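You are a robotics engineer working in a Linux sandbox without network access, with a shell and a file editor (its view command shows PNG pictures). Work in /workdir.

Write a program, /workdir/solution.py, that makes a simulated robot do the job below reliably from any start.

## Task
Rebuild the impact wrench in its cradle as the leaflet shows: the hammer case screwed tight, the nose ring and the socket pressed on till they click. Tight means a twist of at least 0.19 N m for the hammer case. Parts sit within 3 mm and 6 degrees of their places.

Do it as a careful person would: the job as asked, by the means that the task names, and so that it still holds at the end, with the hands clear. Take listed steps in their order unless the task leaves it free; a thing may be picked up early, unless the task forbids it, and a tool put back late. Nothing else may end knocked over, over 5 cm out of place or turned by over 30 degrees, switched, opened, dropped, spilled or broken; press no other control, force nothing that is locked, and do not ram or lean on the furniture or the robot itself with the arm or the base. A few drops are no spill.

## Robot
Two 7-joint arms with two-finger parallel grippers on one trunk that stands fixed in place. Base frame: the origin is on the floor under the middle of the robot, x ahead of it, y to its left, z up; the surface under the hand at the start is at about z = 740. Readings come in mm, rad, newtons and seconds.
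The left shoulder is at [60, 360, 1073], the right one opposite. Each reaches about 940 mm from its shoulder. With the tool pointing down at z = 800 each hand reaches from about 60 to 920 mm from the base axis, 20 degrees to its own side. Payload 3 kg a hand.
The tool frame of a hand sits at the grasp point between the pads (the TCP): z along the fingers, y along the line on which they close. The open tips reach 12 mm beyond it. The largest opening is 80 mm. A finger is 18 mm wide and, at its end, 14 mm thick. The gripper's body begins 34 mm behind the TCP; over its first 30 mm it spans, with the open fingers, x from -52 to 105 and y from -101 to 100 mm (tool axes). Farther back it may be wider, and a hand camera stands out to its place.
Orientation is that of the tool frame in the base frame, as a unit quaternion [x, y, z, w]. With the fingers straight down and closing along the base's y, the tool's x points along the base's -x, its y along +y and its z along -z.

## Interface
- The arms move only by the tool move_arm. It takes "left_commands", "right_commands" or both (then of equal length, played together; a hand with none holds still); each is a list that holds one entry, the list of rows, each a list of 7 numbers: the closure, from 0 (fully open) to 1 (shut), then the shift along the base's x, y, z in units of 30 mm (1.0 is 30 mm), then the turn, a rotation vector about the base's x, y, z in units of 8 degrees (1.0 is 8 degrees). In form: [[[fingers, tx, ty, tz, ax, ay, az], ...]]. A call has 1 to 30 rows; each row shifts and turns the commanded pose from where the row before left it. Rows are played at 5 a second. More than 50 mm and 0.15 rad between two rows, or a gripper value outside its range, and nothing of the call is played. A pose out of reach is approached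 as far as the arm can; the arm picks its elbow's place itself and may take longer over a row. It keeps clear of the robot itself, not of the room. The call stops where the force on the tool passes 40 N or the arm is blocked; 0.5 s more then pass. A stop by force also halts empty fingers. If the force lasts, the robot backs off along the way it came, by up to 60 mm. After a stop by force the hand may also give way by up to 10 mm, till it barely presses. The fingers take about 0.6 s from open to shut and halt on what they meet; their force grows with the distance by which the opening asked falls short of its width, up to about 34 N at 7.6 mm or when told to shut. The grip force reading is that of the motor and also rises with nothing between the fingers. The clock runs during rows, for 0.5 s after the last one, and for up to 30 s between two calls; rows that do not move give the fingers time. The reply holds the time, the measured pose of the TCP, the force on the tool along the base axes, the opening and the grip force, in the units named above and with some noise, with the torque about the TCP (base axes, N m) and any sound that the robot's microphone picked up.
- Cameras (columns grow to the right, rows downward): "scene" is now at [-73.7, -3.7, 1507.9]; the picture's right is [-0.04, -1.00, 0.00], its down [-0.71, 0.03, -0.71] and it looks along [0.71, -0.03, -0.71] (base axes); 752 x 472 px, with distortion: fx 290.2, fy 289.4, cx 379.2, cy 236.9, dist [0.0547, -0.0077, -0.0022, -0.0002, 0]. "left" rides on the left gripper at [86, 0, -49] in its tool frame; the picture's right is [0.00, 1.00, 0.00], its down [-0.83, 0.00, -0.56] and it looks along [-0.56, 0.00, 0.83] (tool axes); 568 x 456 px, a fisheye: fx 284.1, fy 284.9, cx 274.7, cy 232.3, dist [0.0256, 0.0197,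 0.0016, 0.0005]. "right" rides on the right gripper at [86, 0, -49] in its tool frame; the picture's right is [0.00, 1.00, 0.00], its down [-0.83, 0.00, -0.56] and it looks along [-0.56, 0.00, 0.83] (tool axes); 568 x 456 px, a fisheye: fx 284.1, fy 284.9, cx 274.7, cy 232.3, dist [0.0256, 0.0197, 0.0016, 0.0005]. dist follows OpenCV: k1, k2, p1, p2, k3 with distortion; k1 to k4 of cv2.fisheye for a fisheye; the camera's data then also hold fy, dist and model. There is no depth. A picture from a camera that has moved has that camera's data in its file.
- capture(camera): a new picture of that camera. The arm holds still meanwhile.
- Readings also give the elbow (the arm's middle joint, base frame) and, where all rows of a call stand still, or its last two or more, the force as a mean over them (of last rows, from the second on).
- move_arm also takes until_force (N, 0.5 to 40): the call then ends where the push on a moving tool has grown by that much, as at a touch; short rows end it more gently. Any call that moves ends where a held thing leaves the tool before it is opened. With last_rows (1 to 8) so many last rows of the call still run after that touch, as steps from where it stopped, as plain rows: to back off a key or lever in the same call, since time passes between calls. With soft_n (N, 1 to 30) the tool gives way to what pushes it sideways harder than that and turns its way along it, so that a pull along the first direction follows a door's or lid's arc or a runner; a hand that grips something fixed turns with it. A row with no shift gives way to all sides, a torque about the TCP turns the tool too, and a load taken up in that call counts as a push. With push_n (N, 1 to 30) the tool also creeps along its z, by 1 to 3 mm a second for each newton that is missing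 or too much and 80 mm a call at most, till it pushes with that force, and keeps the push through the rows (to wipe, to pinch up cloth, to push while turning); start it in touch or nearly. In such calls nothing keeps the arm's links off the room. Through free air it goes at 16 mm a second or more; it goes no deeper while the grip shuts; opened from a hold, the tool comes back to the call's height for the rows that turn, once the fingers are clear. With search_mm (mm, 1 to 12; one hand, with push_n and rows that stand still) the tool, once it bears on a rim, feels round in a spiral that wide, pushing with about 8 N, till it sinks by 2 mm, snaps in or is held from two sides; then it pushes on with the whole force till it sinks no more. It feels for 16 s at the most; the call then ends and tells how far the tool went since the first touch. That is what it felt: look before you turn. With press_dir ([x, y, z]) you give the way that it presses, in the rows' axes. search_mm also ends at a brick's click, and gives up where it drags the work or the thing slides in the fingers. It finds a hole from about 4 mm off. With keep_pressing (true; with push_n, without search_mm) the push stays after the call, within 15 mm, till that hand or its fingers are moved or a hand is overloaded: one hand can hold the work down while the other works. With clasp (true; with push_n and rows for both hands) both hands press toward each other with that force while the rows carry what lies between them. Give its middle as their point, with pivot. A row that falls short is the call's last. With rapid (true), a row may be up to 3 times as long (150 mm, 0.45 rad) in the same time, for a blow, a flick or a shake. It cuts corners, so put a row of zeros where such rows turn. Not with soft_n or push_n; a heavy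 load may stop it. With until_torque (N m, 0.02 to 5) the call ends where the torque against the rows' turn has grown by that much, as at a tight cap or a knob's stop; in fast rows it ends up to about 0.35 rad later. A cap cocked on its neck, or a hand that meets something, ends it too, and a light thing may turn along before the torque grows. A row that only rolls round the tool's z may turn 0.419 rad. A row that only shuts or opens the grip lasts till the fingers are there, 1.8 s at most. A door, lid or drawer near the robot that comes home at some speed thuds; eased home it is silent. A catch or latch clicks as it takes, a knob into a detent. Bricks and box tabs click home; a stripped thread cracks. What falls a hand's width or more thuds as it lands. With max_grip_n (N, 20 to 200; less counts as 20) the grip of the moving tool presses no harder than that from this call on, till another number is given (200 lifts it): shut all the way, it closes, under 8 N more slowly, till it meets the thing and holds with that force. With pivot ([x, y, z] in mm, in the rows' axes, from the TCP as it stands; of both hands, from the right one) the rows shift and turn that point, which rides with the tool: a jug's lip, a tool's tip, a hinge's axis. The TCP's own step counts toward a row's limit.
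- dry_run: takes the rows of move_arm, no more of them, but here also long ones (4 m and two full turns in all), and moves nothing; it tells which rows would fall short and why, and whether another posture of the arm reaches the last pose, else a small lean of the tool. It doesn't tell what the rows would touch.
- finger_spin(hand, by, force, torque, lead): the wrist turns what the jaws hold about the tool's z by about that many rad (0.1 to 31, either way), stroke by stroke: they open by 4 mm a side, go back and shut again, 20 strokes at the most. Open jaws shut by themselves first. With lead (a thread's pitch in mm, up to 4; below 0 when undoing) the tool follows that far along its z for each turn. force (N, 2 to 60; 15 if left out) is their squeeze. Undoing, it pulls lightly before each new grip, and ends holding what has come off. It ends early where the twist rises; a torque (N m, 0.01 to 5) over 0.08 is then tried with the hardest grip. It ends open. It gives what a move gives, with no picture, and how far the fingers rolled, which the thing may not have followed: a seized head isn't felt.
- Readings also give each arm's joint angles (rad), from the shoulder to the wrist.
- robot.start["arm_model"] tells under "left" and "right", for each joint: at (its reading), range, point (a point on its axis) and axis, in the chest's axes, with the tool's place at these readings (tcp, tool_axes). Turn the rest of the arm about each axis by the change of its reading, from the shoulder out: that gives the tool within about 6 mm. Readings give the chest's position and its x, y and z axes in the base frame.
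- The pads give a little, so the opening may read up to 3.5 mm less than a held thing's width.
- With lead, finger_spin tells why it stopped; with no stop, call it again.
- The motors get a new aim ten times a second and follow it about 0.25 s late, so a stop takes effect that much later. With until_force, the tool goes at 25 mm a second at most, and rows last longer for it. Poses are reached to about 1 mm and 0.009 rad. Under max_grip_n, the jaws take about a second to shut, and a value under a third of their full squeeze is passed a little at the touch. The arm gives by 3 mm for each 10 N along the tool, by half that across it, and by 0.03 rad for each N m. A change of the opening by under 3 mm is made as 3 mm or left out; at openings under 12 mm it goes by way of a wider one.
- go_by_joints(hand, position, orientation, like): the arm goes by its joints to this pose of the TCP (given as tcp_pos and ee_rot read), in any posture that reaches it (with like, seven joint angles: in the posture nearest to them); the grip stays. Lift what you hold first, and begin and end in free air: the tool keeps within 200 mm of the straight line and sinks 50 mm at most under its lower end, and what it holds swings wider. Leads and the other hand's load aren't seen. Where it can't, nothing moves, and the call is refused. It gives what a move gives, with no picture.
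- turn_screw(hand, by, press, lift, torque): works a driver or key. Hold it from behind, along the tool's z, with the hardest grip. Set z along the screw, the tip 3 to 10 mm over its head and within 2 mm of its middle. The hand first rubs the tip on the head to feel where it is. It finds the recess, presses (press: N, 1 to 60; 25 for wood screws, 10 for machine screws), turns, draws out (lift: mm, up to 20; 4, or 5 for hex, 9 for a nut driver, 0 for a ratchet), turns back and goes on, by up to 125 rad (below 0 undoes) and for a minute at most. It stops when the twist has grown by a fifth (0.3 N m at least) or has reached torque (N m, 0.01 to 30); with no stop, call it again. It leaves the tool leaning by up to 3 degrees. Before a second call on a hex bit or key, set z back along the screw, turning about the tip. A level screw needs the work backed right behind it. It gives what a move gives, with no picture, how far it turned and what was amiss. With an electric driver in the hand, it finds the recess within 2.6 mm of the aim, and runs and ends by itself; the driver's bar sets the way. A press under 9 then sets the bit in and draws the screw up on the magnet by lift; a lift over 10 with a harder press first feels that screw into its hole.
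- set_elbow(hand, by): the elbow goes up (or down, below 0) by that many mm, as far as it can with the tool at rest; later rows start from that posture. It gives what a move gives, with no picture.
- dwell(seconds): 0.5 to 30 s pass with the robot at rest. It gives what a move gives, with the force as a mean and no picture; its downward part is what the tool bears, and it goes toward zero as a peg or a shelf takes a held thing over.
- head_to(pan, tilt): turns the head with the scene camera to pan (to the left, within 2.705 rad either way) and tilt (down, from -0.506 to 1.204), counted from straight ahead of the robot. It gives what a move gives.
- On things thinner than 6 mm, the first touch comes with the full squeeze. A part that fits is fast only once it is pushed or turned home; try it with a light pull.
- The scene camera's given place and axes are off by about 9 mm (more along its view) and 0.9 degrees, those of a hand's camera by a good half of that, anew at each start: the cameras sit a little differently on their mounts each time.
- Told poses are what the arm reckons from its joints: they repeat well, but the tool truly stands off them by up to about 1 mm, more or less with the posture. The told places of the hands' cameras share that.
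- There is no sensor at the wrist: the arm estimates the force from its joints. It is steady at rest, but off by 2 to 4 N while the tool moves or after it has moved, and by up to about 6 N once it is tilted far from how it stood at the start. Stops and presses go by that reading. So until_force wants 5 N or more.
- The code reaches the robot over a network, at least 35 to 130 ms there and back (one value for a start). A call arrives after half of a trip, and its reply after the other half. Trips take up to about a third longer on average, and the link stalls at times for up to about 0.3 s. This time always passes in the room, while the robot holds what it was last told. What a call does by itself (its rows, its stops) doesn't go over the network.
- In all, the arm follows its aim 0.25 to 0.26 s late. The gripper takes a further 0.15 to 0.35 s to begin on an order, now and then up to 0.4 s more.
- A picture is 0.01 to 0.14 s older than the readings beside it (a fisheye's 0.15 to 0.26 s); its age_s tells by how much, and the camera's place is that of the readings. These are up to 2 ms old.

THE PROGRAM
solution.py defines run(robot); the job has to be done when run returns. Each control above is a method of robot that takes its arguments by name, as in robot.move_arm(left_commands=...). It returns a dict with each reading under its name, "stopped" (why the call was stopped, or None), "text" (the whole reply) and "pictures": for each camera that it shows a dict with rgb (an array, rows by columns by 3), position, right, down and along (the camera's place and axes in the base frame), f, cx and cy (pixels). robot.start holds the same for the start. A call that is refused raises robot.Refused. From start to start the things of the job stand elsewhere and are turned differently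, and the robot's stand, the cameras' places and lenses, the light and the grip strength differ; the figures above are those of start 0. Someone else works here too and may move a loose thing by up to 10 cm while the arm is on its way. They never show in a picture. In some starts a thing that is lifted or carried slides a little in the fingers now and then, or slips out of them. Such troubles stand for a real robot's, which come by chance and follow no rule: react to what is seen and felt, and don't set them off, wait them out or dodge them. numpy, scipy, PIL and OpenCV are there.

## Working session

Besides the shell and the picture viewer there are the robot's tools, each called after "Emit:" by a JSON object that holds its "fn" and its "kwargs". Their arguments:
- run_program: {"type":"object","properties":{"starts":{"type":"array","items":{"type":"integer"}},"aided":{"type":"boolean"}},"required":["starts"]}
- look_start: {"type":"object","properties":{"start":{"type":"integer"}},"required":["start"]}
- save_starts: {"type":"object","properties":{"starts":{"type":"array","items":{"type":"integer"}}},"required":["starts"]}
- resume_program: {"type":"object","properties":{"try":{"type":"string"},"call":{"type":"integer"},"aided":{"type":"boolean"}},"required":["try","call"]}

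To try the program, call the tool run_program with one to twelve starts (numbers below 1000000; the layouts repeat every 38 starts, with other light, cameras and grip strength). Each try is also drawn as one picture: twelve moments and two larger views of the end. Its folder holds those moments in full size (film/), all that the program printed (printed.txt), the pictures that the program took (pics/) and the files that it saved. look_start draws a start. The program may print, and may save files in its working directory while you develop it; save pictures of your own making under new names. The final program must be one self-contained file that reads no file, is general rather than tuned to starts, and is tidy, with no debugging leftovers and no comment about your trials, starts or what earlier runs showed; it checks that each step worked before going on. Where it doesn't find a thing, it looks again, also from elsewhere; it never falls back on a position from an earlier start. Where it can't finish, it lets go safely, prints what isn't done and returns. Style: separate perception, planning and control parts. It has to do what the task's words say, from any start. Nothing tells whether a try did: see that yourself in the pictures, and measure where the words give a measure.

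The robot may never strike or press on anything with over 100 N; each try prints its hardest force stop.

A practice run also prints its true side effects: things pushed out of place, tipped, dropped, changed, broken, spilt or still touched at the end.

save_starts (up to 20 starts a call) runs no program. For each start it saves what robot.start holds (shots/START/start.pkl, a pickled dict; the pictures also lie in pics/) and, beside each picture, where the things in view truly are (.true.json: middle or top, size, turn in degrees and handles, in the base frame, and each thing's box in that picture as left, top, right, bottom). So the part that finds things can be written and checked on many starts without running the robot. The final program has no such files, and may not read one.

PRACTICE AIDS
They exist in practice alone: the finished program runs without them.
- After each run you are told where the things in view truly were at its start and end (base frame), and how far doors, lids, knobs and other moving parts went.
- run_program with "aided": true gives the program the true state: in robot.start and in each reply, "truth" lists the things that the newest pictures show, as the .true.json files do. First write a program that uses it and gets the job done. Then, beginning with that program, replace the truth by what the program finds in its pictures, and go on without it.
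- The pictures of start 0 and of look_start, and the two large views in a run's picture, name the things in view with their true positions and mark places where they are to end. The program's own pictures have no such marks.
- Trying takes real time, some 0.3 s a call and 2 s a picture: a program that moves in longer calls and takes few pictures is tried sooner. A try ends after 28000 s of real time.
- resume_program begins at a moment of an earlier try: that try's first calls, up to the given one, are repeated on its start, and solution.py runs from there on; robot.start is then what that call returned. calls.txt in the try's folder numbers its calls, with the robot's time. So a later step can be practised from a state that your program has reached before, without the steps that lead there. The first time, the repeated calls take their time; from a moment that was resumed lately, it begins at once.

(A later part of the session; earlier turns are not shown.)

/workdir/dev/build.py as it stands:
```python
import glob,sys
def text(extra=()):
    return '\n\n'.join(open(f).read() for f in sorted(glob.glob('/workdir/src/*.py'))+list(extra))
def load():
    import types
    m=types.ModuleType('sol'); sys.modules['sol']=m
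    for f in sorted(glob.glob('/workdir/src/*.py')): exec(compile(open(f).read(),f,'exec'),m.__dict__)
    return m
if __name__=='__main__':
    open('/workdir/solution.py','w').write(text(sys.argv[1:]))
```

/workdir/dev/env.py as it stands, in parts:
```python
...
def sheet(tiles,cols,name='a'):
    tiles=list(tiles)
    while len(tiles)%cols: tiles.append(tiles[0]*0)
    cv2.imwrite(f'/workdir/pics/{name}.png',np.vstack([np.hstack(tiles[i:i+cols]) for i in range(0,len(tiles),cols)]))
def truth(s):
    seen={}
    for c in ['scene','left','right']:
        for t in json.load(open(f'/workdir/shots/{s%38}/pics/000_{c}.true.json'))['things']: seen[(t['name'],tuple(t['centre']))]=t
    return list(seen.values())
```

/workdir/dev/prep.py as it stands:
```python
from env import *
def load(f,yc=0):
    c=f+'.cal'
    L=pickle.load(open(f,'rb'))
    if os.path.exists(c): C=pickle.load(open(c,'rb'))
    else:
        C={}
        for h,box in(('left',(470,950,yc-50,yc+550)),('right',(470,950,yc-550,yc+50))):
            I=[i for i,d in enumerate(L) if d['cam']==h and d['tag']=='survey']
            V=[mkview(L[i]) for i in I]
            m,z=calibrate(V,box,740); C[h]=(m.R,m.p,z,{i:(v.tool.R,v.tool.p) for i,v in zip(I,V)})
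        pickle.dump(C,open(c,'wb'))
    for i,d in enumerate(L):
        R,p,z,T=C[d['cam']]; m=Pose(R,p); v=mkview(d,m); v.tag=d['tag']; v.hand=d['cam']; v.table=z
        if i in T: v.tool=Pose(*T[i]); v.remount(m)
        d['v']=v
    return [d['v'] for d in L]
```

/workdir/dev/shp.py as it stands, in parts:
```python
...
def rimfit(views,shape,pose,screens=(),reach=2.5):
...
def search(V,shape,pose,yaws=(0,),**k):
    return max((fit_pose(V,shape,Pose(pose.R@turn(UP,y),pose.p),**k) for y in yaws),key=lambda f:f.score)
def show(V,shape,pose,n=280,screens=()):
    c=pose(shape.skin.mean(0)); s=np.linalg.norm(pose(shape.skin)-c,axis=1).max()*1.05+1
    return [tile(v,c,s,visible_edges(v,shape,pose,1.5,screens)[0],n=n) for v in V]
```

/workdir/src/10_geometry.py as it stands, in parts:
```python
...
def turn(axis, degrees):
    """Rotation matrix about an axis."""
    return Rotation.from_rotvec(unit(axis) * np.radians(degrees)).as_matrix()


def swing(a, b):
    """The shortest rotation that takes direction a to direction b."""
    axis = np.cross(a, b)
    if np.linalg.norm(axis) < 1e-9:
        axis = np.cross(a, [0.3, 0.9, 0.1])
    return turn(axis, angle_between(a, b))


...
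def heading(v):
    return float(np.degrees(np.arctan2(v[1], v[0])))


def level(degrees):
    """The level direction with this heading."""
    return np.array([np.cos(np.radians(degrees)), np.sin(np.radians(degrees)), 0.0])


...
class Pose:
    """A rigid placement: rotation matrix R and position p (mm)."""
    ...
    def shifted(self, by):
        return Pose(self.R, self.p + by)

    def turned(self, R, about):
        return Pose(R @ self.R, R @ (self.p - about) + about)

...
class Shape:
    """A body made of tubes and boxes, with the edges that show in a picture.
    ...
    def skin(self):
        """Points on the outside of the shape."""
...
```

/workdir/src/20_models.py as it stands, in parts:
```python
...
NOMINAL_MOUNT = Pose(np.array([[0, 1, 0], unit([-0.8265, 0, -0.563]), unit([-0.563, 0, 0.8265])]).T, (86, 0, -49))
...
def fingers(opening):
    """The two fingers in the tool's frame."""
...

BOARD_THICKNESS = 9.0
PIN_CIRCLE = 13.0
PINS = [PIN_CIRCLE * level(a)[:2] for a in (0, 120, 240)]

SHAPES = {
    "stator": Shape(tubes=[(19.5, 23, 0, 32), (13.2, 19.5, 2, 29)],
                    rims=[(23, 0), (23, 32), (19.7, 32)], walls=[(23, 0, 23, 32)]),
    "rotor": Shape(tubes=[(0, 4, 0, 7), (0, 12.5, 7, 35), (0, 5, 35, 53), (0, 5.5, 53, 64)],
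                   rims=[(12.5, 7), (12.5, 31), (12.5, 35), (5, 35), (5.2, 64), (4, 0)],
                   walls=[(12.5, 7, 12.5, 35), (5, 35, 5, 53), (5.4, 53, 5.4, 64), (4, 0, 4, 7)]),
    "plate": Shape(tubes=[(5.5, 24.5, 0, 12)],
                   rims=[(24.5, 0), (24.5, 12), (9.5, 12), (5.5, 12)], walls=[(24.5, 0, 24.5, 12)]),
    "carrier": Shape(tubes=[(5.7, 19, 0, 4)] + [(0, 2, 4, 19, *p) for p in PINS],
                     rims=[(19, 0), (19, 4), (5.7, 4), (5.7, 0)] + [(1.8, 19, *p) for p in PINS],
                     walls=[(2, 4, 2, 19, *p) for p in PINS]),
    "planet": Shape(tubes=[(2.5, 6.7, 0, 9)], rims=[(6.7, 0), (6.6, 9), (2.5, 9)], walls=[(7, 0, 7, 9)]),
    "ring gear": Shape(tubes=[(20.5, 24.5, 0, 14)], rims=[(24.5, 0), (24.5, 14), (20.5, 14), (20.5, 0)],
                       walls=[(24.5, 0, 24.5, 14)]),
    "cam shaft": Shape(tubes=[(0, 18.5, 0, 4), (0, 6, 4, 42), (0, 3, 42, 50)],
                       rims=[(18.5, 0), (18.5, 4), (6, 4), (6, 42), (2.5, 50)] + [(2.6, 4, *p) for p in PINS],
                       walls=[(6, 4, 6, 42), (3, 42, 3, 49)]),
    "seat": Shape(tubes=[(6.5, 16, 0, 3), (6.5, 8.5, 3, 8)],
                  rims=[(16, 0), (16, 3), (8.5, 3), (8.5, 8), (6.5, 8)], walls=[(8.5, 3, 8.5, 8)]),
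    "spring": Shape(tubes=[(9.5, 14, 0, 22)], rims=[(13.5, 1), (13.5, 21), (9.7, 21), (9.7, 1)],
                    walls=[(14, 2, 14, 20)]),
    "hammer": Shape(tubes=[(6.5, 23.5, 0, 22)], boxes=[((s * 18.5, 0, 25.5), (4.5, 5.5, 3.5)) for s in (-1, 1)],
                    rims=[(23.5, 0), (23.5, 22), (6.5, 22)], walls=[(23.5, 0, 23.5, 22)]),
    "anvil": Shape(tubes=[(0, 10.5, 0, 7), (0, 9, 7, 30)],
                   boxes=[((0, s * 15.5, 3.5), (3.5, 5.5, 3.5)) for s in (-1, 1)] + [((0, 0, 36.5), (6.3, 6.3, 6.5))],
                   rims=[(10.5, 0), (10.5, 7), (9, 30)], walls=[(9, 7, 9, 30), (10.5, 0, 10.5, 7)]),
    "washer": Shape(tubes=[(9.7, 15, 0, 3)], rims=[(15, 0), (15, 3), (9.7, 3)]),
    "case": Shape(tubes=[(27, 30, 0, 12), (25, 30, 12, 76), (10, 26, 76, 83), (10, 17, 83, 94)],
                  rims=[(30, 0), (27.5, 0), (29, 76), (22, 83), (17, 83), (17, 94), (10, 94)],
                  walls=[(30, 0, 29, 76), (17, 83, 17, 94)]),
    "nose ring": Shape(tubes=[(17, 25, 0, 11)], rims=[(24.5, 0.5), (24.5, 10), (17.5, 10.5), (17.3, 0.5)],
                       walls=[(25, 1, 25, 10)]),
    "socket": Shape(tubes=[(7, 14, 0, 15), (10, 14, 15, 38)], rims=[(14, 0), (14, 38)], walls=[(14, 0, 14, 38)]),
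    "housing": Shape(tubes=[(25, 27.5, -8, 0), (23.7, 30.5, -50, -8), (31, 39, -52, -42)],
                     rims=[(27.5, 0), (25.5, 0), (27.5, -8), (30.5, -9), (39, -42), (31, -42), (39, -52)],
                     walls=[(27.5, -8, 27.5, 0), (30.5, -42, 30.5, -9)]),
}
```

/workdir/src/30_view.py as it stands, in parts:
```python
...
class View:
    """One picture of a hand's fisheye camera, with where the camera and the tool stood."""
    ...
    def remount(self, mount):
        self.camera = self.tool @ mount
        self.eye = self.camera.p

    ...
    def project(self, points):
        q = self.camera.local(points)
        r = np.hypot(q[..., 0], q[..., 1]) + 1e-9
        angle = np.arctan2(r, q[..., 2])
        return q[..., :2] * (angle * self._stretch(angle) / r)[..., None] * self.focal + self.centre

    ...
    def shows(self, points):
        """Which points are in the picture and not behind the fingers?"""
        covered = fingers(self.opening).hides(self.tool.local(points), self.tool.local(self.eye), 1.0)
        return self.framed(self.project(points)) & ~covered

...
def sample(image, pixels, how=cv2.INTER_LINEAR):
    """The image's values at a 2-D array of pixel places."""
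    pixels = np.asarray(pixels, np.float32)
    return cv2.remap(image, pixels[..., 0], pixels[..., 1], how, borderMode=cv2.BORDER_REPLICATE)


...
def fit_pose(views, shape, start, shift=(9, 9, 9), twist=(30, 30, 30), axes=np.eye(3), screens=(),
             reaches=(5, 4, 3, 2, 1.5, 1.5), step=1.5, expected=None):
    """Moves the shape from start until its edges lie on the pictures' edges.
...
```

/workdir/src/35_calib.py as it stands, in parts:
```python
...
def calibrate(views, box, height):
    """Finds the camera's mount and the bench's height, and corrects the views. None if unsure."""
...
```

View /workdir/pics/a.png

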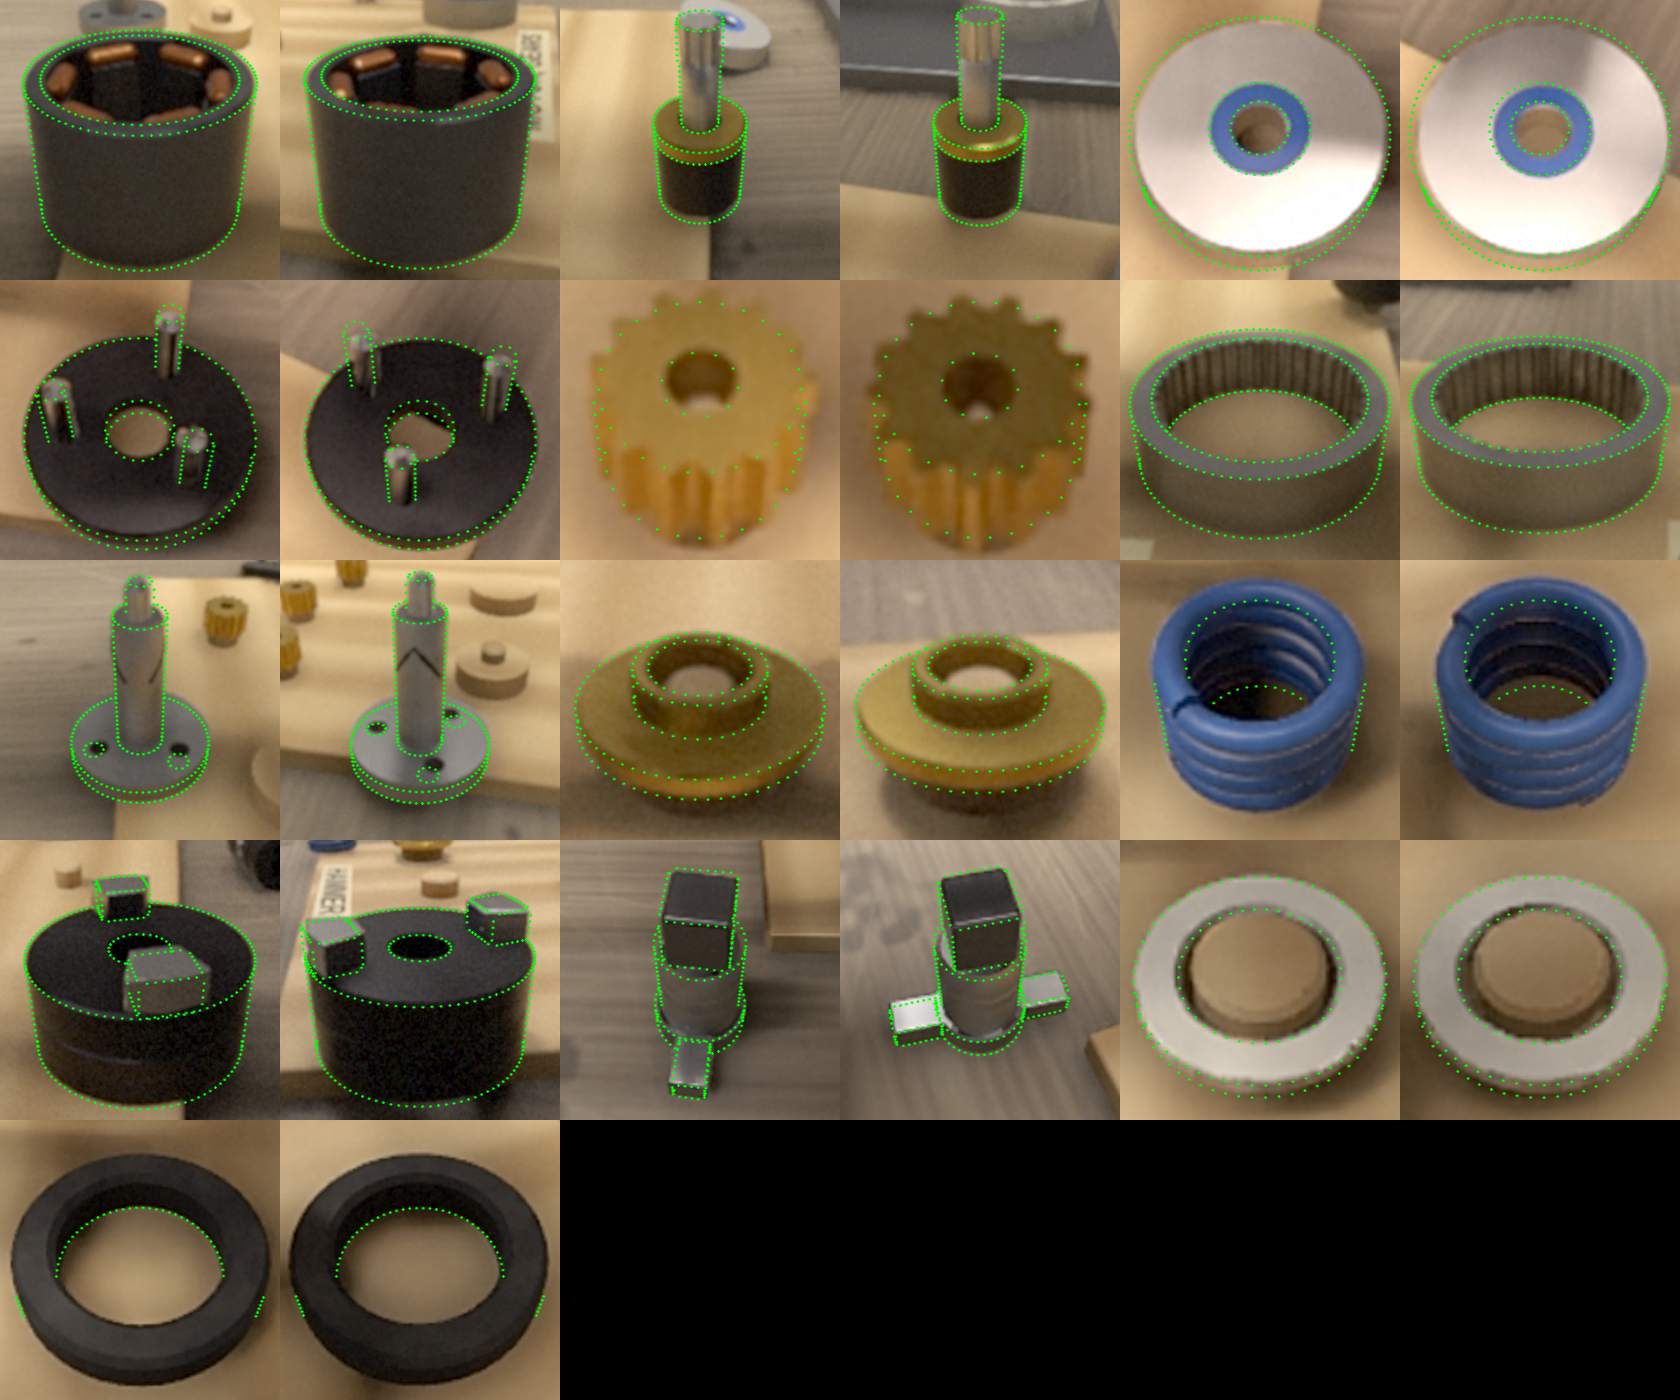

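```bash
cd /workdir/src; python3 - <<'E'
s=open('20_models.py').read()
s=s[:s.index('BOARD_THICKNESS')]+'''BOARD_THICKNESS = 9.0
PINS = [12.4 * level(a)[:2] for a in (0, 120, 240)]


def dog_edges(side):
    """The edges of one of the hammer's two wedge-shaped dogs."""
    corners = [side * np.array(c) for c in ((14, -3.6), (22.2, -6.6), (23, 0), (22.2, 6.6), (14, 3.6))]
    top = [((*a, 29), (*b, 29)) for a, b in zip(corners, corners[1:] + corners[:1])]
    return top + [((*c, 22), (*c, 29)) for c in corners if c[1]]


SHAPES = {
    "stator": Shape(tubes=[(19.4, 22.9, 0, 32), (13.2, 19.5, 2, 29)],
                    rims=[(22.8, 0.3), (22.8, 31.7), (19.4, 31.9)], walls=[(22.85, 0, 22.85, 32)]),
    "rotor": Shape(tubes=[(0, 3.5, 0, 8.5), (0, 12.4, 8.5, 35), (0, 4.9, 35, 64)],
                   rims=[(12.2, 8.7), (12.45, 31), (12.4, 35), (5.2, 35), (4.75, 63.8), (3.4, 0)],
                   walls=[(12.3, 8.5, 12.4, 35), (4.95, 35, 4.8, 64), (3.5, 0, 3.5, 8)]),
    "plate": Shape(tubes=[(5.4, 24.2, 0, 11.4), (5.4, 23.7, 11, 12)],
                   rims=[(24.2, 0), (23.7, 11.9), (9.45, 12), (5.4, 11.9)], walls=[(24.2, 0, 24.2, 11)]),
    "carrier": Shape(tubes=[(5.6, 19, 0, 4)] + [(0, 1.95, 4, 18.5, *p) for p in PINS],
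                     rims=[(18.95, 0.3), (19, 3.9), (5.6, 4), (5.5, 0.3)] + [(1.7, 18.3, *p) for p in PINS],
                     walls=[(1.95, 4, 1.95, 18, *p) for p in PINS]),
    "planet": Shape(tubes=[(2.35, 6.8, 0, 9)], rims=[(6.9, 0), (6.75, 9), (2.35, 9)], walls=[(7.15, 0, 7.15, 9)]),
    "ring gear": Shape(tubes=[(19.9, 24.3, 0, 14)], rims=[(24.25, 0.2), (24.3, 13.8), (19.9, 13.9), (20, 0.3)],
                       walls=[(24.25, 0, 24.25, 14)]),
    "cam shaft": Shape(tubes=[(0, 18.5, 0, 5.5), (0, 5.9, 5, 42), (0, 2.9, 42, 49), (0, 2.4, 49, 50)],
                       rims=[(18.5, 0), (18.5, 5.5), (5.85, 5.5), (5.75, 41.9), (2.4, 49.6)]
                       + [(2.4, 5.5, *p) for p in PINS], walls=[(5.9, 5.5, 5.9, 42), (2.9, 42, 2.9, 49)]),
    "seat": Shape(tubes=[(6.5, 15.9, 0, 3), (6.5, 8.7, 3, 8)],
                  rims=[(15.8, 0.3), (15.85, 2.9), (8.8, 3.3), (8.5, 7.7), (6.5, 7.8)], walls=[(8.7, 3, 8.7, 8)]),
    "spring": Shape(tubes=[(10.1, 13.6, 1, 21)], rims=[(13.5, 1.2), (13.5, 20.8), (10.1, 20.9), (10, 1.5)],
                    walls=[(13.9, 2, 13.9, 20)]),
    "hammer": Shape(tubes=[(6.5, 23.3, 0, 22)], boxes=[((s * 18.3, 0, 25.5), (4.2, 4.5, 3.5)) for s in (-1, 1)],
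                    rims=[(23.2, 0.3), (23.3, 22), (6.55, 22)], walls=[(23.25, 0, 23.25, 22)],
                    lines=dog_edges(1) + dog_edges(-1), box_edges=False),
    "anvil": Shape(tubes=[(0, 10.4, 0, 7), (0, 8.8, 7, 30.3)],
                   boxes=[((0, s * 15.4, 3.5), (3.5, 5.5, 3.5)) for s in (-1, 1)] + [((0, 0, 36.6), (6.2, 6.2, 6.3))],
                   rims=[(10.35, 0.3), (10.35, 7), (8.6, 30.3)], walls=[(8.9, 7, 8.9, 30), (10.35, 0, 10.35, 7)]),
    "washer": Shape(tubes=[(9.6, 14.9, 0.3, 3)], rims=[(14.8, 0.6), (14.85, 3), (9.6, 2.8)]),
    "case": Shape(tubes=[(27.5, 30, 0, 12), (25, 29.5, 12, 40), (25, 28.5, 40, 74), (10, 23, 74, 83), (10, 17, 83, 94)],
                  rims=[(30, 0), (27.5, 0), (28.5, 74), (23, 83), (17, 83), (17, 94), (10, 94)],
                  walls=[(30, 0, 30, 20), (30, 20, 29.5, 45), (29.5, 45, 28.5, 74), (17, 83, 17, 94)]),
    "nose ring": Shape(tubes=[(17, 24.6, 1, 9.5), (18, 23, 0, 11)], rims=[(24.6, 1.2), (24.6, 9.3), (17, 9.5), (16.9, 1.2)],
                       walls=[(24.85, 1, 24.85, 10)]),
    "socket": Shape(tubes=[(7, 13.5, 0, 15), (10, 13.5, 15, 38)], rims=[(13.5, 0), (13.5, 38)], walls=[(13.5, 0, 13.5, 38)]),
    "housing": Shape(tubes=[(25, 27.5, -8, 0), (23.7, 30.5, -50, -8), (31, 39, -52, -42)],
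                     rims=[(27.5, 0), (25.5, 0), (27.5, -8), (30.5, -9), (39, -42), (31, -42), (39, -52)],
                     walls=[(27.5, -8, 27.5, 0), (30.5, -42, 30.5, -9)]),
}
'''
open('20_models.py','w').write(s)
E
cd ../dev; cat > t9.py <<'E'
from shp import *
D={1:load('../runs/009_start1/e.pkl'),12:load('../runs/008_start12/e.pkl')}
def near(s,tag,c,hand=None):
    V=[v for v in D[s] if v.tag==tag and (hand is None or v.hand==hand)]
    return V,V+[v for v in D[s] if v.tag=='survey' and v.hand==V[0].hand and np.linalg.norm(v.eye-c)<260 and v.shows(np.array([c],float))[0]]
for s,tag,c,n in((12,'planet carrier',(598,60,748.1),'carrier'),(12,'cam shaft',(676,113,748.1),'cam shaft'),(1,'cam shaft',(725,357,748.5),'cam shaft')):
    V,_=near(s,tag,c); out=[]
    f=search(V,SHAPES[n],Pose(None,c),yaws=range(0,120,10),shift=(9,9,.3),twist=(1,1,30))
    for R in np.arange(11.6,13.1,.2):
        P=[R*level(a)[:2] for a in(0,120,240)]
        sh=Shape(tubes=[t for t in SHAPES[n].tubes if not t[4]],**(dict(walls=[(1.95,5,1.95,17,*p) for p in P]) if n=='carrier' else dict(rims=[(2.4,5.5,*p) for p in P])))
        out.append((round(float(R),1),round(fit_pose(V,sh,f.pose,shift=(.1,.1,.3),twist=(.1,.1,3),reaches=(2,2),step=.7).score,2)))
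    print(n,f.pose.yaw,f.score,out)
T=[]
for h in('left','right'):
    V,W=near(1,'housing',(650,0,790),h)
    top=Shape(tubes=SHAPES['housing'].tubes,rims=SHAPES['housing'].rims[:2])
    f=max((fit_pose(V,top,Pose(None,(x,y,z)),twist=(.1,.1,.1),reaches=(8,6,4,3,2)) for x in(645,655) for y in(-8,0) for z in(795,800,805,810)),key=lambda f:f.score)
    print(f.pose.p,f.score); rimfit(V,SHAPES['housing'],f.pose,reach=4)
    if h=='left': T+=show(V[:4],SHAPES['housing'],f.pose,n=400)
V,W=near(1,'hammer case',(795,-179,778))
def lying(c,a,L): R=swing(UP,level(a)); return Pose(R,np.array(c)-R[:,2]*L/2)
f=max((fit_pose(W,SHAPES['case'],lying((795.5,-179.5,779),a,94),reaches=(8,6,4,3,2,2),shift=(1,1,1)) for a in(15,21,25)),key=lambda f:f.score)
print(f.pose((0,0,47)),f.pose.tilt,f.score); rimfit(W,SHAPES['case'],f.pose,reach=4); T+=show(V+W[-1:],SHAPES['case'],f.pose,n=400)
V,W=near(1,'socket',(725,-430,754))
f=max((fit_pose(W,SHAPES['socket'],lying((x,y,754.5),a,38),reaches=(12,8,6,4,3,2,2),step=2.5) for a in(0,30,-30) for x in(705,720,735) for y in(-415,-430,-445)),key=lambda f:f.score)
print(f.pose((0,0,19)),f.pose.tilt,heading(f.pose.axis),f.score); rimfit(W,SHAPES['socket'],f.pose); T+=show(V,SHAPES['socket'],f.pose,n=400)
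sheet(T,4)
E
python3 t9.py
```

```text
carrier 100.60574481922559 0.4643002998845568 [(11.6, 0.4), (11.8, 0.31), (12.0, 0.39), (12.2, 0.47), (12.4, 0.49), (12.6, 0.44), (12.8, 0.37), (13.0, 0.31)]
cam shaft 106.37717093462899 0.5283444558349852 [(11.6, 0.46), (11.8, 0.54), (12.0, 0.59), (12.2, 0.59), (12.4, 0.53), (12.6, 0.44), (12.8, 0.34), (13.0, 0.27)]
cam shaft -5.994772914890047 0.5169306468115832 [(11.6, 0.67), (11.8, 0.82), (12.0, 0.88), (12.2, 0.82), (12.4, 0.65), (12.6, 0.48), (12.8, 0.38), (13.0, 0.33)]
[655.54   0.48 807.35] 0.19013920085078864
    r(27.5,0)>(27.69,0.03) q0.19  r(25.5,0)>(25.55,0.25) q0.16  r(27.5,-8)>(27.92,-7.59) q0.20  r(30.5,-9)>(30.34,-9.96) q0.20  r(39,-42)>(38.86,-41.55) q0.08  r(31,-42)>(31.35,-40.46) q0.15  r(39,-52)>(39.23,-52.05) q0.05  w(27.5,-8)>(27.79,-8.00) q0.22  w(30.5,-42)>(30.34,-42.00) q0.09
[656.47  -0.35 810.08] 0.2219403053859852
    r(27.5,0)>(27.53,-0.14) q0.20  r(25.5,0)>(25.59,0.32) q0.20  r(27.5,-8)>(27.82,-7.72) q0.20  r(30.5,-9)>(30.44,-9.73) q0.16  r(39,-42)>(38.94,-42.17) q0.09  r(31,-42)>(30.84,-42.28) q0.14  r(39,-52)>(39.11,-52.19) q0.07  w(27.5,-8)>(27.60,-8.00) q0.18  w(30.5,-42)>(30.43,-42.00) q0.13
[ 795.4  -180.2   779.08] 91.00570115157375 0.3833627069128408
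    r(30,0)>(29.26,0.02) q0.58  r(27.5,0)>(28.13,0.01) q0.59  r(28.5,74)>(28.24,74.93) q0.20  r(23,83)>(23.35,84.40) q0.32  rim[17. 83.]:-  r(17,94)>(17.18,92.74) q0.39  rim[10. 94.]:-  w(30,0)>(29.94,-0.00) q0.51  w(30,20)>(29.68,20.00) q0.59  w(29.5,45)>(29.41,44.99) q0.53  w(17,83)>(17.07,83.00) q0.01
[ 720.22 -410.99  755.06] 92.1460424502142 10.003093500039764 0.45242772738934905
    r(13.5,0)>(13.30,0.21) q0.47  r(13.5,38)>(13.14,37.70) q0.52  w(13.5,0)>(13.46,-0.00) q0.57
```

View /workdir/pics/a.png

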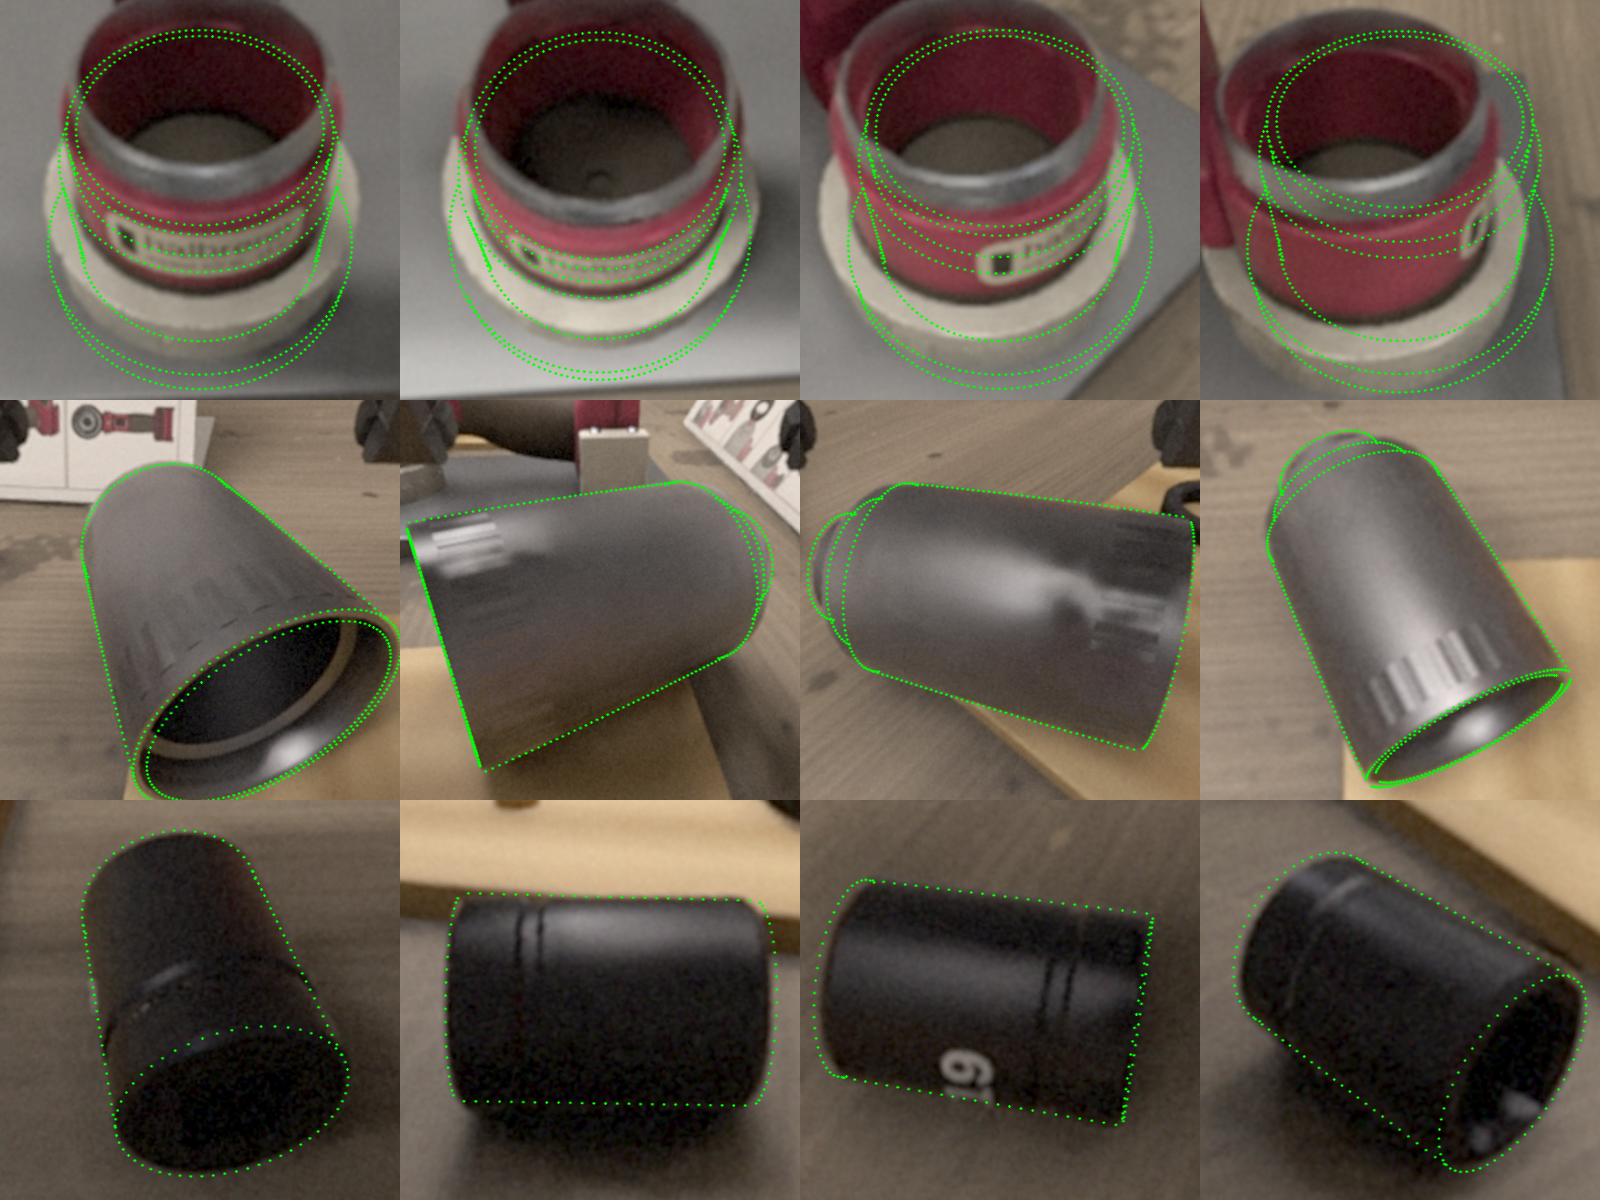

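```bash
cd /workdir/dev; sed -i 's/PINS = \[12.4/PINS = [12.1/' ../src/20_models.py; cat > t10.py <<'E'
from shp import *
D=load('../runs/009_start1/e.pkl')
T=[]
for h in('left','right'):
    V=[v for v in D if v.tag=='housing' and v.hand==h]
    top=Shape(tubes=SHAPES['housing'].tubes,rims=SHAPES['housing'].rims[:2])
    f=max((fit_pose(V,top,Pose(None,(x,y,z)),twist=(.1,.1,.1),reaches=(8,6,4,3,2),step=3) for x in(665,672,680) for y in(0,) for z in(795,800,805,810)),key=lambda f:f.score)
    print(f.pose.p,f.score); rimfit(V,SHAPES['housing'],f.pose,reach=4)
    if h=='left': T+=show(V[:4],SHAPES['housing'],f.pose,n=400); H=f.pose
a=np.hstack(T)
def plane(v,org,ex,ey,w,hh,res=3):
    X=np.array(org)+np.arange(w*res)[None,:,None]/res*np.array(ex)+np.arange(hh*res)[:,None,None]/res*np.array(ey)
    im=(255*(sample(v.rgb,v.project(X),cv2.INTER_CUBIC)[...,::-1]/255.)**.7).astype(np.uint8).copy()
    im[::20*res,::3]=(0,255,255); im[::3,::20*res]=(0,255,255); return im
S=[v for v in D if v.hand=='left' and v.tag=='survey']; Hs=[v for v in D if v.hand=='left' and v.tag=='housing']
b=np.hstack([plane(v,H.p+[-40,16,80],(1,0,0),(0,0,-1),266,160) for v in(S[3],Hs[3])])
c=np.hstack([plane(v,[H.p[0]-80,H.p[1]+80,z],(1,0,0),(0,-1,0),266,160) for v,z in((S[6],748),(Hs[0],837))])
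cv2.imwrite('../pics/a.png',np.vstack([a[:,:1596],b,c]))
E
python3 t10.py
```

```text
[664.87  -0.15 813.58] 0.37636399138880783
    r(27.5,0)>(27.60,-0.55) q0.30  r(25.5,0)>(25.64,0.40) q0.55  r(27.5,-8)>(27.70,-8.29) q0.53  r(30.5,-9)>(30.43,-8.65) q0.44  r(39,-42)>(40.23,-41.61) q0.59  r(31,-42)>(31.42,-43.68) q0.44  r(39,-52)>(39.30,-50.08) q0.18  w(27.5,-8)>(27.71,-8.00) q0.50  w(30.5,-42)>(30.87,-42.00) q0.46
[666.03  -0.73 814.41] 0.3484586547308939
    r(27.5,0)>(27.46,0.04) q0.31  r(25.5,0)>(25.44,0.78) q0.53  r(27.5,-8)>(27.46,-7.95) q0.54  r(30.5,-9)>(30.37,-8.12) q0.39  r(39,-42)>(40.07,-41.40) q0.55  r(31,-42)>(31.05,-44.11) q0.39  r(39,-52)>(39.18,-50.46) q0.20  w(27.5,-8)>(27.53,-8.00) q0.50  w(30.5,-42)>(30.83,-42.00) q0.50
```

View /workdir/pics/a.png

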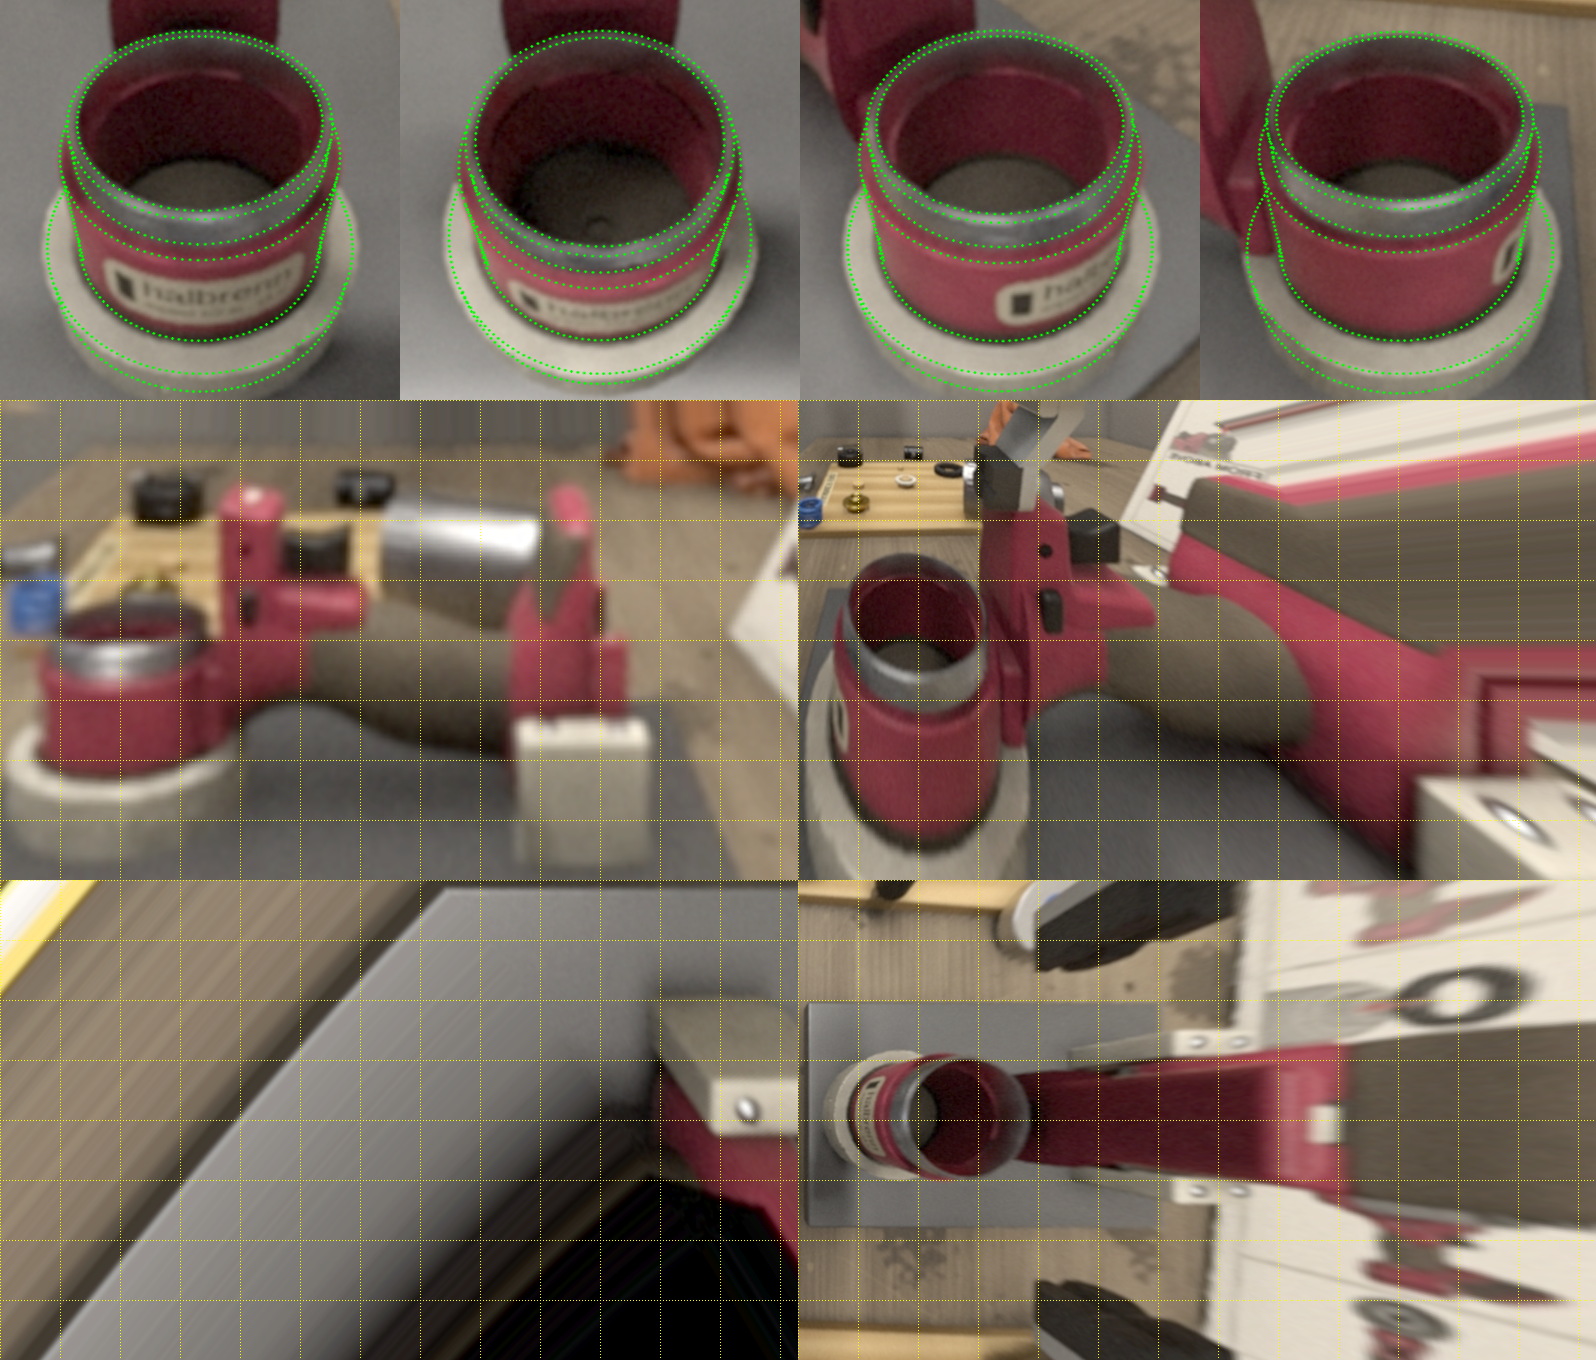

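```bash
cd /workdir/src; python3 - <<'E'
s=open('20_models.py').read()
a=s.index('    "case": Shape'); b=s.index('    "nose ring"')
s=s[:a]+'''    "case": Shape(tubes=[(28.1, 29.7, 0, 10), (25.2, 29.5, 10, 45), (25.2, 28.4, 45, 76), (10, 23.4, 76, 84), (10, 17.1, 84, 93.4)],
                  rims=[(29.5, 0), (28.1, 0), (28.3, 76), (23.4, 84), (17.1, 84.2), (17.1, 93.2), (10, 93.4)],
                  walls=[(29.95, 1, 29.9, 20), (29.75, 20, 29.4, 45), (29.4, 45, 28.5, 75), (17.1, 84, 17.1, 93)]),
'''+s[b:]
a=s.index('    "socket": Shape')
s=s[:a]+'''    "socket": Shape(tubes=[(7, 13.4, 0, 15), (10, 13.4, 15, 38)], rims=[(13.25, 0.2), (13.25, 37.8)],
                    walls=[(13.45, 0, 13.45, 38)]),
}

HOUSING = Shape(tubes=[(25.4, 27.5, -9, 0), (23.7, 30.6, -56, -9), (31.2, 40.1, -66, -42)],
                boxes=[((43.5, 0, -2), (10.5, 17, 43))],
                rims=[(25.5, 0.2), (27.5, -0.5), (27.6, -8.5), (30.4, -9), (40.1, -42)],
                walls=[(27.6, -8, 27.6, -1), (30.8, -42, 30.8, -9)], box_edges=False)
'''
open('20_models.py','w').write(s)
E
cat > 60_control.py <<'E'
# ======================================================================
# Control
# ======================================================================

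def tool_axes(yaw=0.0, lean=0.0):
    """The tool pointing down, then leaning its tip away from the camera's side, then turned."""
    return turn(UP, yaw) @ turn((0, 1, 0), -lean) @ np.diag([-1.0, 1.0, -1.0])


class Arm:
    """One arm with its gripper and camera."""

    def __init__(self, robot, side, readings):
        self.robot, self.side, self.readings = robot, side, readings
        self.mount = NOMINAL_MOUNT
        self.bias = np.zeros(3)
        self.closure = 0.0
        self.aim = self.pose

    def read(self, name):
        return self.readings[f"{self.side}_{name}"]

    @property
    def pose(self):
        return Pose(Rotation.from_quat(self.read("ee_rot")).as_matrix(), self.read("tcp_pos") + self.bias)

    @property
    def opening(self):
        return float(self.read("gripper_width"))

    @property
    def force(self):
        return np.array(self.read("contact_force"))

    def rows(self, path, pace=45.0, still=0):
        """The rows that lead from the present aim through these poses, pace mm a row at most."""
        rows, start = [], self.aim
        for goal in path:
            shift, spin = goal.p - start.p, Rotation.from_matrix(goal.R @ start.R.T).as_rotvec()
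            n = int(np.ceil(max(np.linalg.norm(shift) / pace, np.linalg.norm(spin) / min(0.14, pace / 100), 1e-6)))
            rows += [[self.closure, *(shift / 30 / n), *(spin / np.radians(8) / n)]] * n
            start = goal
        return [[float(x) for x in row] for row in rows + [[self.closure, 0, 0, 0, 0, 0, 0]] * still]

    def note(self, reply, aim=None):
        """Takes in a reply; the aim stays as asked only if the tool got there."""
        self.readings.update({k: v for k, v in reply.items() if k != "pictures"})
        pose = self.pose
        arrived = (aim is not None and not reply["stopped"] and np.linalg.norm(aim.p - pose.p) < 6
                   and Rotation.from_matrix(aim.R @ pose.R.T).magnitude() < 0.04)
        self.aim = aim if arrived else pose
        return arrived

    def move(self, *path, pace=45.0, still=0, **options):
        """Goes through the poses. True if the tool arrived without a stop."""
        rows = self.rows(path, pace, still)
        for first in range(0, len(rows), 30):
            reply = self.robot.move_arm(**{f"{self.side}_commands": [rows[first:first + 30]]}, **options)
            if reply["stopped"]:
                break
        return self.note(reply, path[-1] if path else self.aim)

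    def open_to(self, width, still=4, **options):
        self.closure = float(np.clip(1 - width / 80, 0, 1))
        return self.move(still=still, **options)

    def look(self):
        view = View(self.robot.capture(camera=self.side)["pictures"][self.side], self.opening, self.mount)
        change = view.tool.p - self.pose.p
        if np.linalg.norm(self.bias + change) < 2.5:
            self.bias = self.bias + 0.5 * change
            self.aim = self.aim.shifted(0.5 * change)
        return view


def move_both(arms, goals, still=0):
    """Moves the two arms at once."""
    rows = [arm.rows([goal]) for arm, goal in zip(arms, goals)]
    count = max(map(len, rows)) + still
    rows = [arm.rows([goal], still=count - len(own)) for arm, goal, own in zip(arms, goals, rows)]
    for first in range(0, count, 30):
        reply = arms[0].robot.move_arm(**{f"{arm.side}_commands": [own[first:first + 30]]
                                          for arm, own in zip(arms, rows)})
        if reply["stopped"]:
            break
    return all([arm.note(reply, goal) for arm, goal in zip(arms, goals)])
E
cd ../dev; cat > xp.py <<'E'
# helpers for experiments
from env import *
NAMES={'stator':'copper wound stator','rotor':'magnet rotor','plate':'bearing plate','carrier':'planet carrier','planet':'brass planet gear','ring gear':'ring gear','cam shaft':'cam shaft','seat':'brass spring seat','spring':'blue spring','hammer':'impact hammer','anvil':'winged anvil','washer':'white thrust washer','nose ring':'rubber nose ring','case':'hammer case'}
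LOG=[]
def camat(c,yaw=0,lean=0):
    R=tool_axes(yaw,lean); return Pose(R,np.array(c,float)-R@NOMINAL_MOUNT.p)
class X:
    def __init__(s,robot):
        s.robot=robot; s.rd=dict(robot.start); s.L=Arm(robot,'left',s.rd); s.R=Arm(robot,'right',s.rd); s.arms=(s.L,s.R)
    def look(s,a,tag):
        v=a.look(); v.tag=tag; v.hand=a.side; LOG.append(v); return v
    def survey(s,yc):
        V={a:[] for a in s.arms}
        for yaw,lean,x,y,w in [(0,0,520,170,10),(0,0,520,370,80),(-90,0,620,470,45),(-90,0,770,430,80),(0,15,690,370,10),(0,15,690,180,80),(50,0,700,170,45),(70,0,580,170,80)]:
            for a in s.arms: a.closure=1-w/80
            move_both(s.arms,[camat((x,yc+y*k,970),yaw*k,lean) for k in(1,-1)],still=5)
            for a in s.arms: V[a].append(s.look(a,'survey'))
        move_both(s.arms,[Pose(tool_axes(),(600,yc+330*k,950)) for k in(1,-1)])
        for a,box in zip(s.arms,((470,950,yc-50,yc+550),(470,950,yc-550,yc+50))):
            a.mount,a.table=calibrate(V[a],box,740); a.V=V[a]
    def dump(s,n='state.pkl'):
        for v in LOG: v.__dict__.pop('smooth',None)
        pickle.dump(dict(log=LOG,arms=[dict(mount=a.mount,bias=a.bias,table=a.table,closure=a.closure) for a in s.arms],extra=getattr(s,'extra',None)),open(n,'wb'))
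    def restore(s,f):
        d=pickle.load(open(f,'rb'))
        for a,k in zip(s.arms,d['arms']): a.__dict__.update(k); a.aim=a.pose
        s.extra=d['extra']
    def hop(s,a,goal,z=930,**k):
        return a.move(Pose(a.aim.R,[*a.aim.p[:2],max(z,a.aim.p[2])]),Pose(goal.R,[*goal.p[:2],max(z,goal.p[2])]),goal,**k)
    def measure(s,a,shape,pose,tag,yaws=(0,),z=None,looks=(-60,0),**k):
        c=pose(shape.skin.mean(0)); top=pose(shape.skin)[:,2].max(); V=[]; sg=1 if a.side=='left' else -1
        for yaw in looks:
            R=tool_axes(yaw*sg); s.hop(a,Pose(R,[*(c+R@[-20,0,0])[:2],max(top+25,z or 800)]),z=900,still=4); V.append(s.look(a,tag))
        return max((fit_pose(V,shape,Pose(pose.R@turn(UP,y),pose.p),**k) for y in yaws),key=lambda f:f.score)
def pp(p): return f'{p.p} tilt {p.tilt:.1f}@{heading(p.axis):.0f} yaw {p.yaw:.1f}'
E
cat > ../solution.py <<'E'
import sys; sys.path.insert(0,'/workdir/dev')
from xp import *
def run(robot):
    x=X(robot); L,R=x.arms
    x.survey(-100)
    f=x.measure(L,HOUSING,Pose(None,(665,-100,813)),'housing',z=890,looks=(-45,0),twist=(.1,.1,.1),reaches=(8,6,4,3,2,1.5)); H=f.pose; print('housing',pp(H),f.score)
    # view of the left hand from the right camera
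    L.move(Pose(tool_axes(),(620,-100,930)))
    R.move(camat((620,-400,990),90,50),still=4); x.look(R,'hand')
    L.move(Pose(tool_axes(-90),(620,-100,930)),still=4); x.look(R,'hand')
    L.move(Pose(tool_axes(),(620,100,950)))
    R.move(camat((655,-365,880),90,35),still=4)
    T={t['name']:t for t in truth(12)}
    for n,grip,zrel,entry in(('stator',6,821,846),('rotor',12,830,866),('plate',6,821,841)):
        t=T[NAMES[n]]; sh=SHAPES[n]; hgt=t['size'][2]
        L.open_to(80)
        f=x.measure(L,sh,Pose(None,np.array(t['centre'])-[0,0,hgt/2+.8]),n,twist=(.5,.5,.1)); P=f.pose; print(n,pp(P),f.score)
        g=Pose(tool_axes(),P((0,0,hgt-grip+12)))
        L.move(Pose(g.R,g.p+[0,0,25]),g,pace=15,still=2); held=L.pose.inv()@P
        L.open_to(0,still=7); print(' width',L.opening,L.read('grip_force'),L.force)
        hov=Pose(g.R,H.p+[0,0,entry-813+25+12-grip]-g.R@held.p*[1,1,0])
        x.hop(L,hov,still=4,z=960); v=x.look(L,n+' hover'); w=x.look(R,n+' side')
        E=v.tool@held
        f1=fit_pose([v],sh,E,shift=(.3,1,.3),twist=(1,.5,.1)); print(' own',f1.pose.p-E.p,pp(f1.pose),f1.score)
        fh=fit_pose([w],HOUSING,H,shift=(1,1,1),twist=(.01,.01,.01)); fo=fit_pose([v],HOUSING,H,shift=(1,1,1),twist=(.01,.01,.01),screens=[(sh,E)]); print(' housing side/own',fh.pose.p-H.p,fh.score,fo.pose.p-H.p,fo.score)
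        w.tool=w.tool.shifted(H.p-fh.pose.p); w.remount(R.mount)
        f2=fit_pose([v,w],sh,E,shift=(2,2,2),twist=(3,3,.1),screens=[(fingers(L.opening),v.tool)]); print(' both',f2.pose.p-E.p,pp(f2.pose),f2.score)
        held=v.tool.inv()@f2.pose
        at=lambda ztop: Pose(g.R,np.array([H.p[0],H.p[1],ztop-hgt])-g.R@held.p)
        L.move(at(entry+3),pace=15,still=2); print(' err',L.pose.p-L.aim.p,L.force)
        ok=L.move(at(zrel),pace=3,until_force=7,still=2); print(' in',ok,L.pose.p-at(zrel).p,L.force,x.rd['stopped']); x.look(R,n+' in')
        L.open_to(L.opening+8,still=6); print(' ',[l for l in x.rd['text'].split('\n') if 'sound' in l or 'heard' in l])
        L.move(Pose(g.R,H.p+[-20,0,70]),pace=20,still=4); x.look(L,n+' done')
    x.extra=H; x.dump()
E
```

```text
(no output)
```

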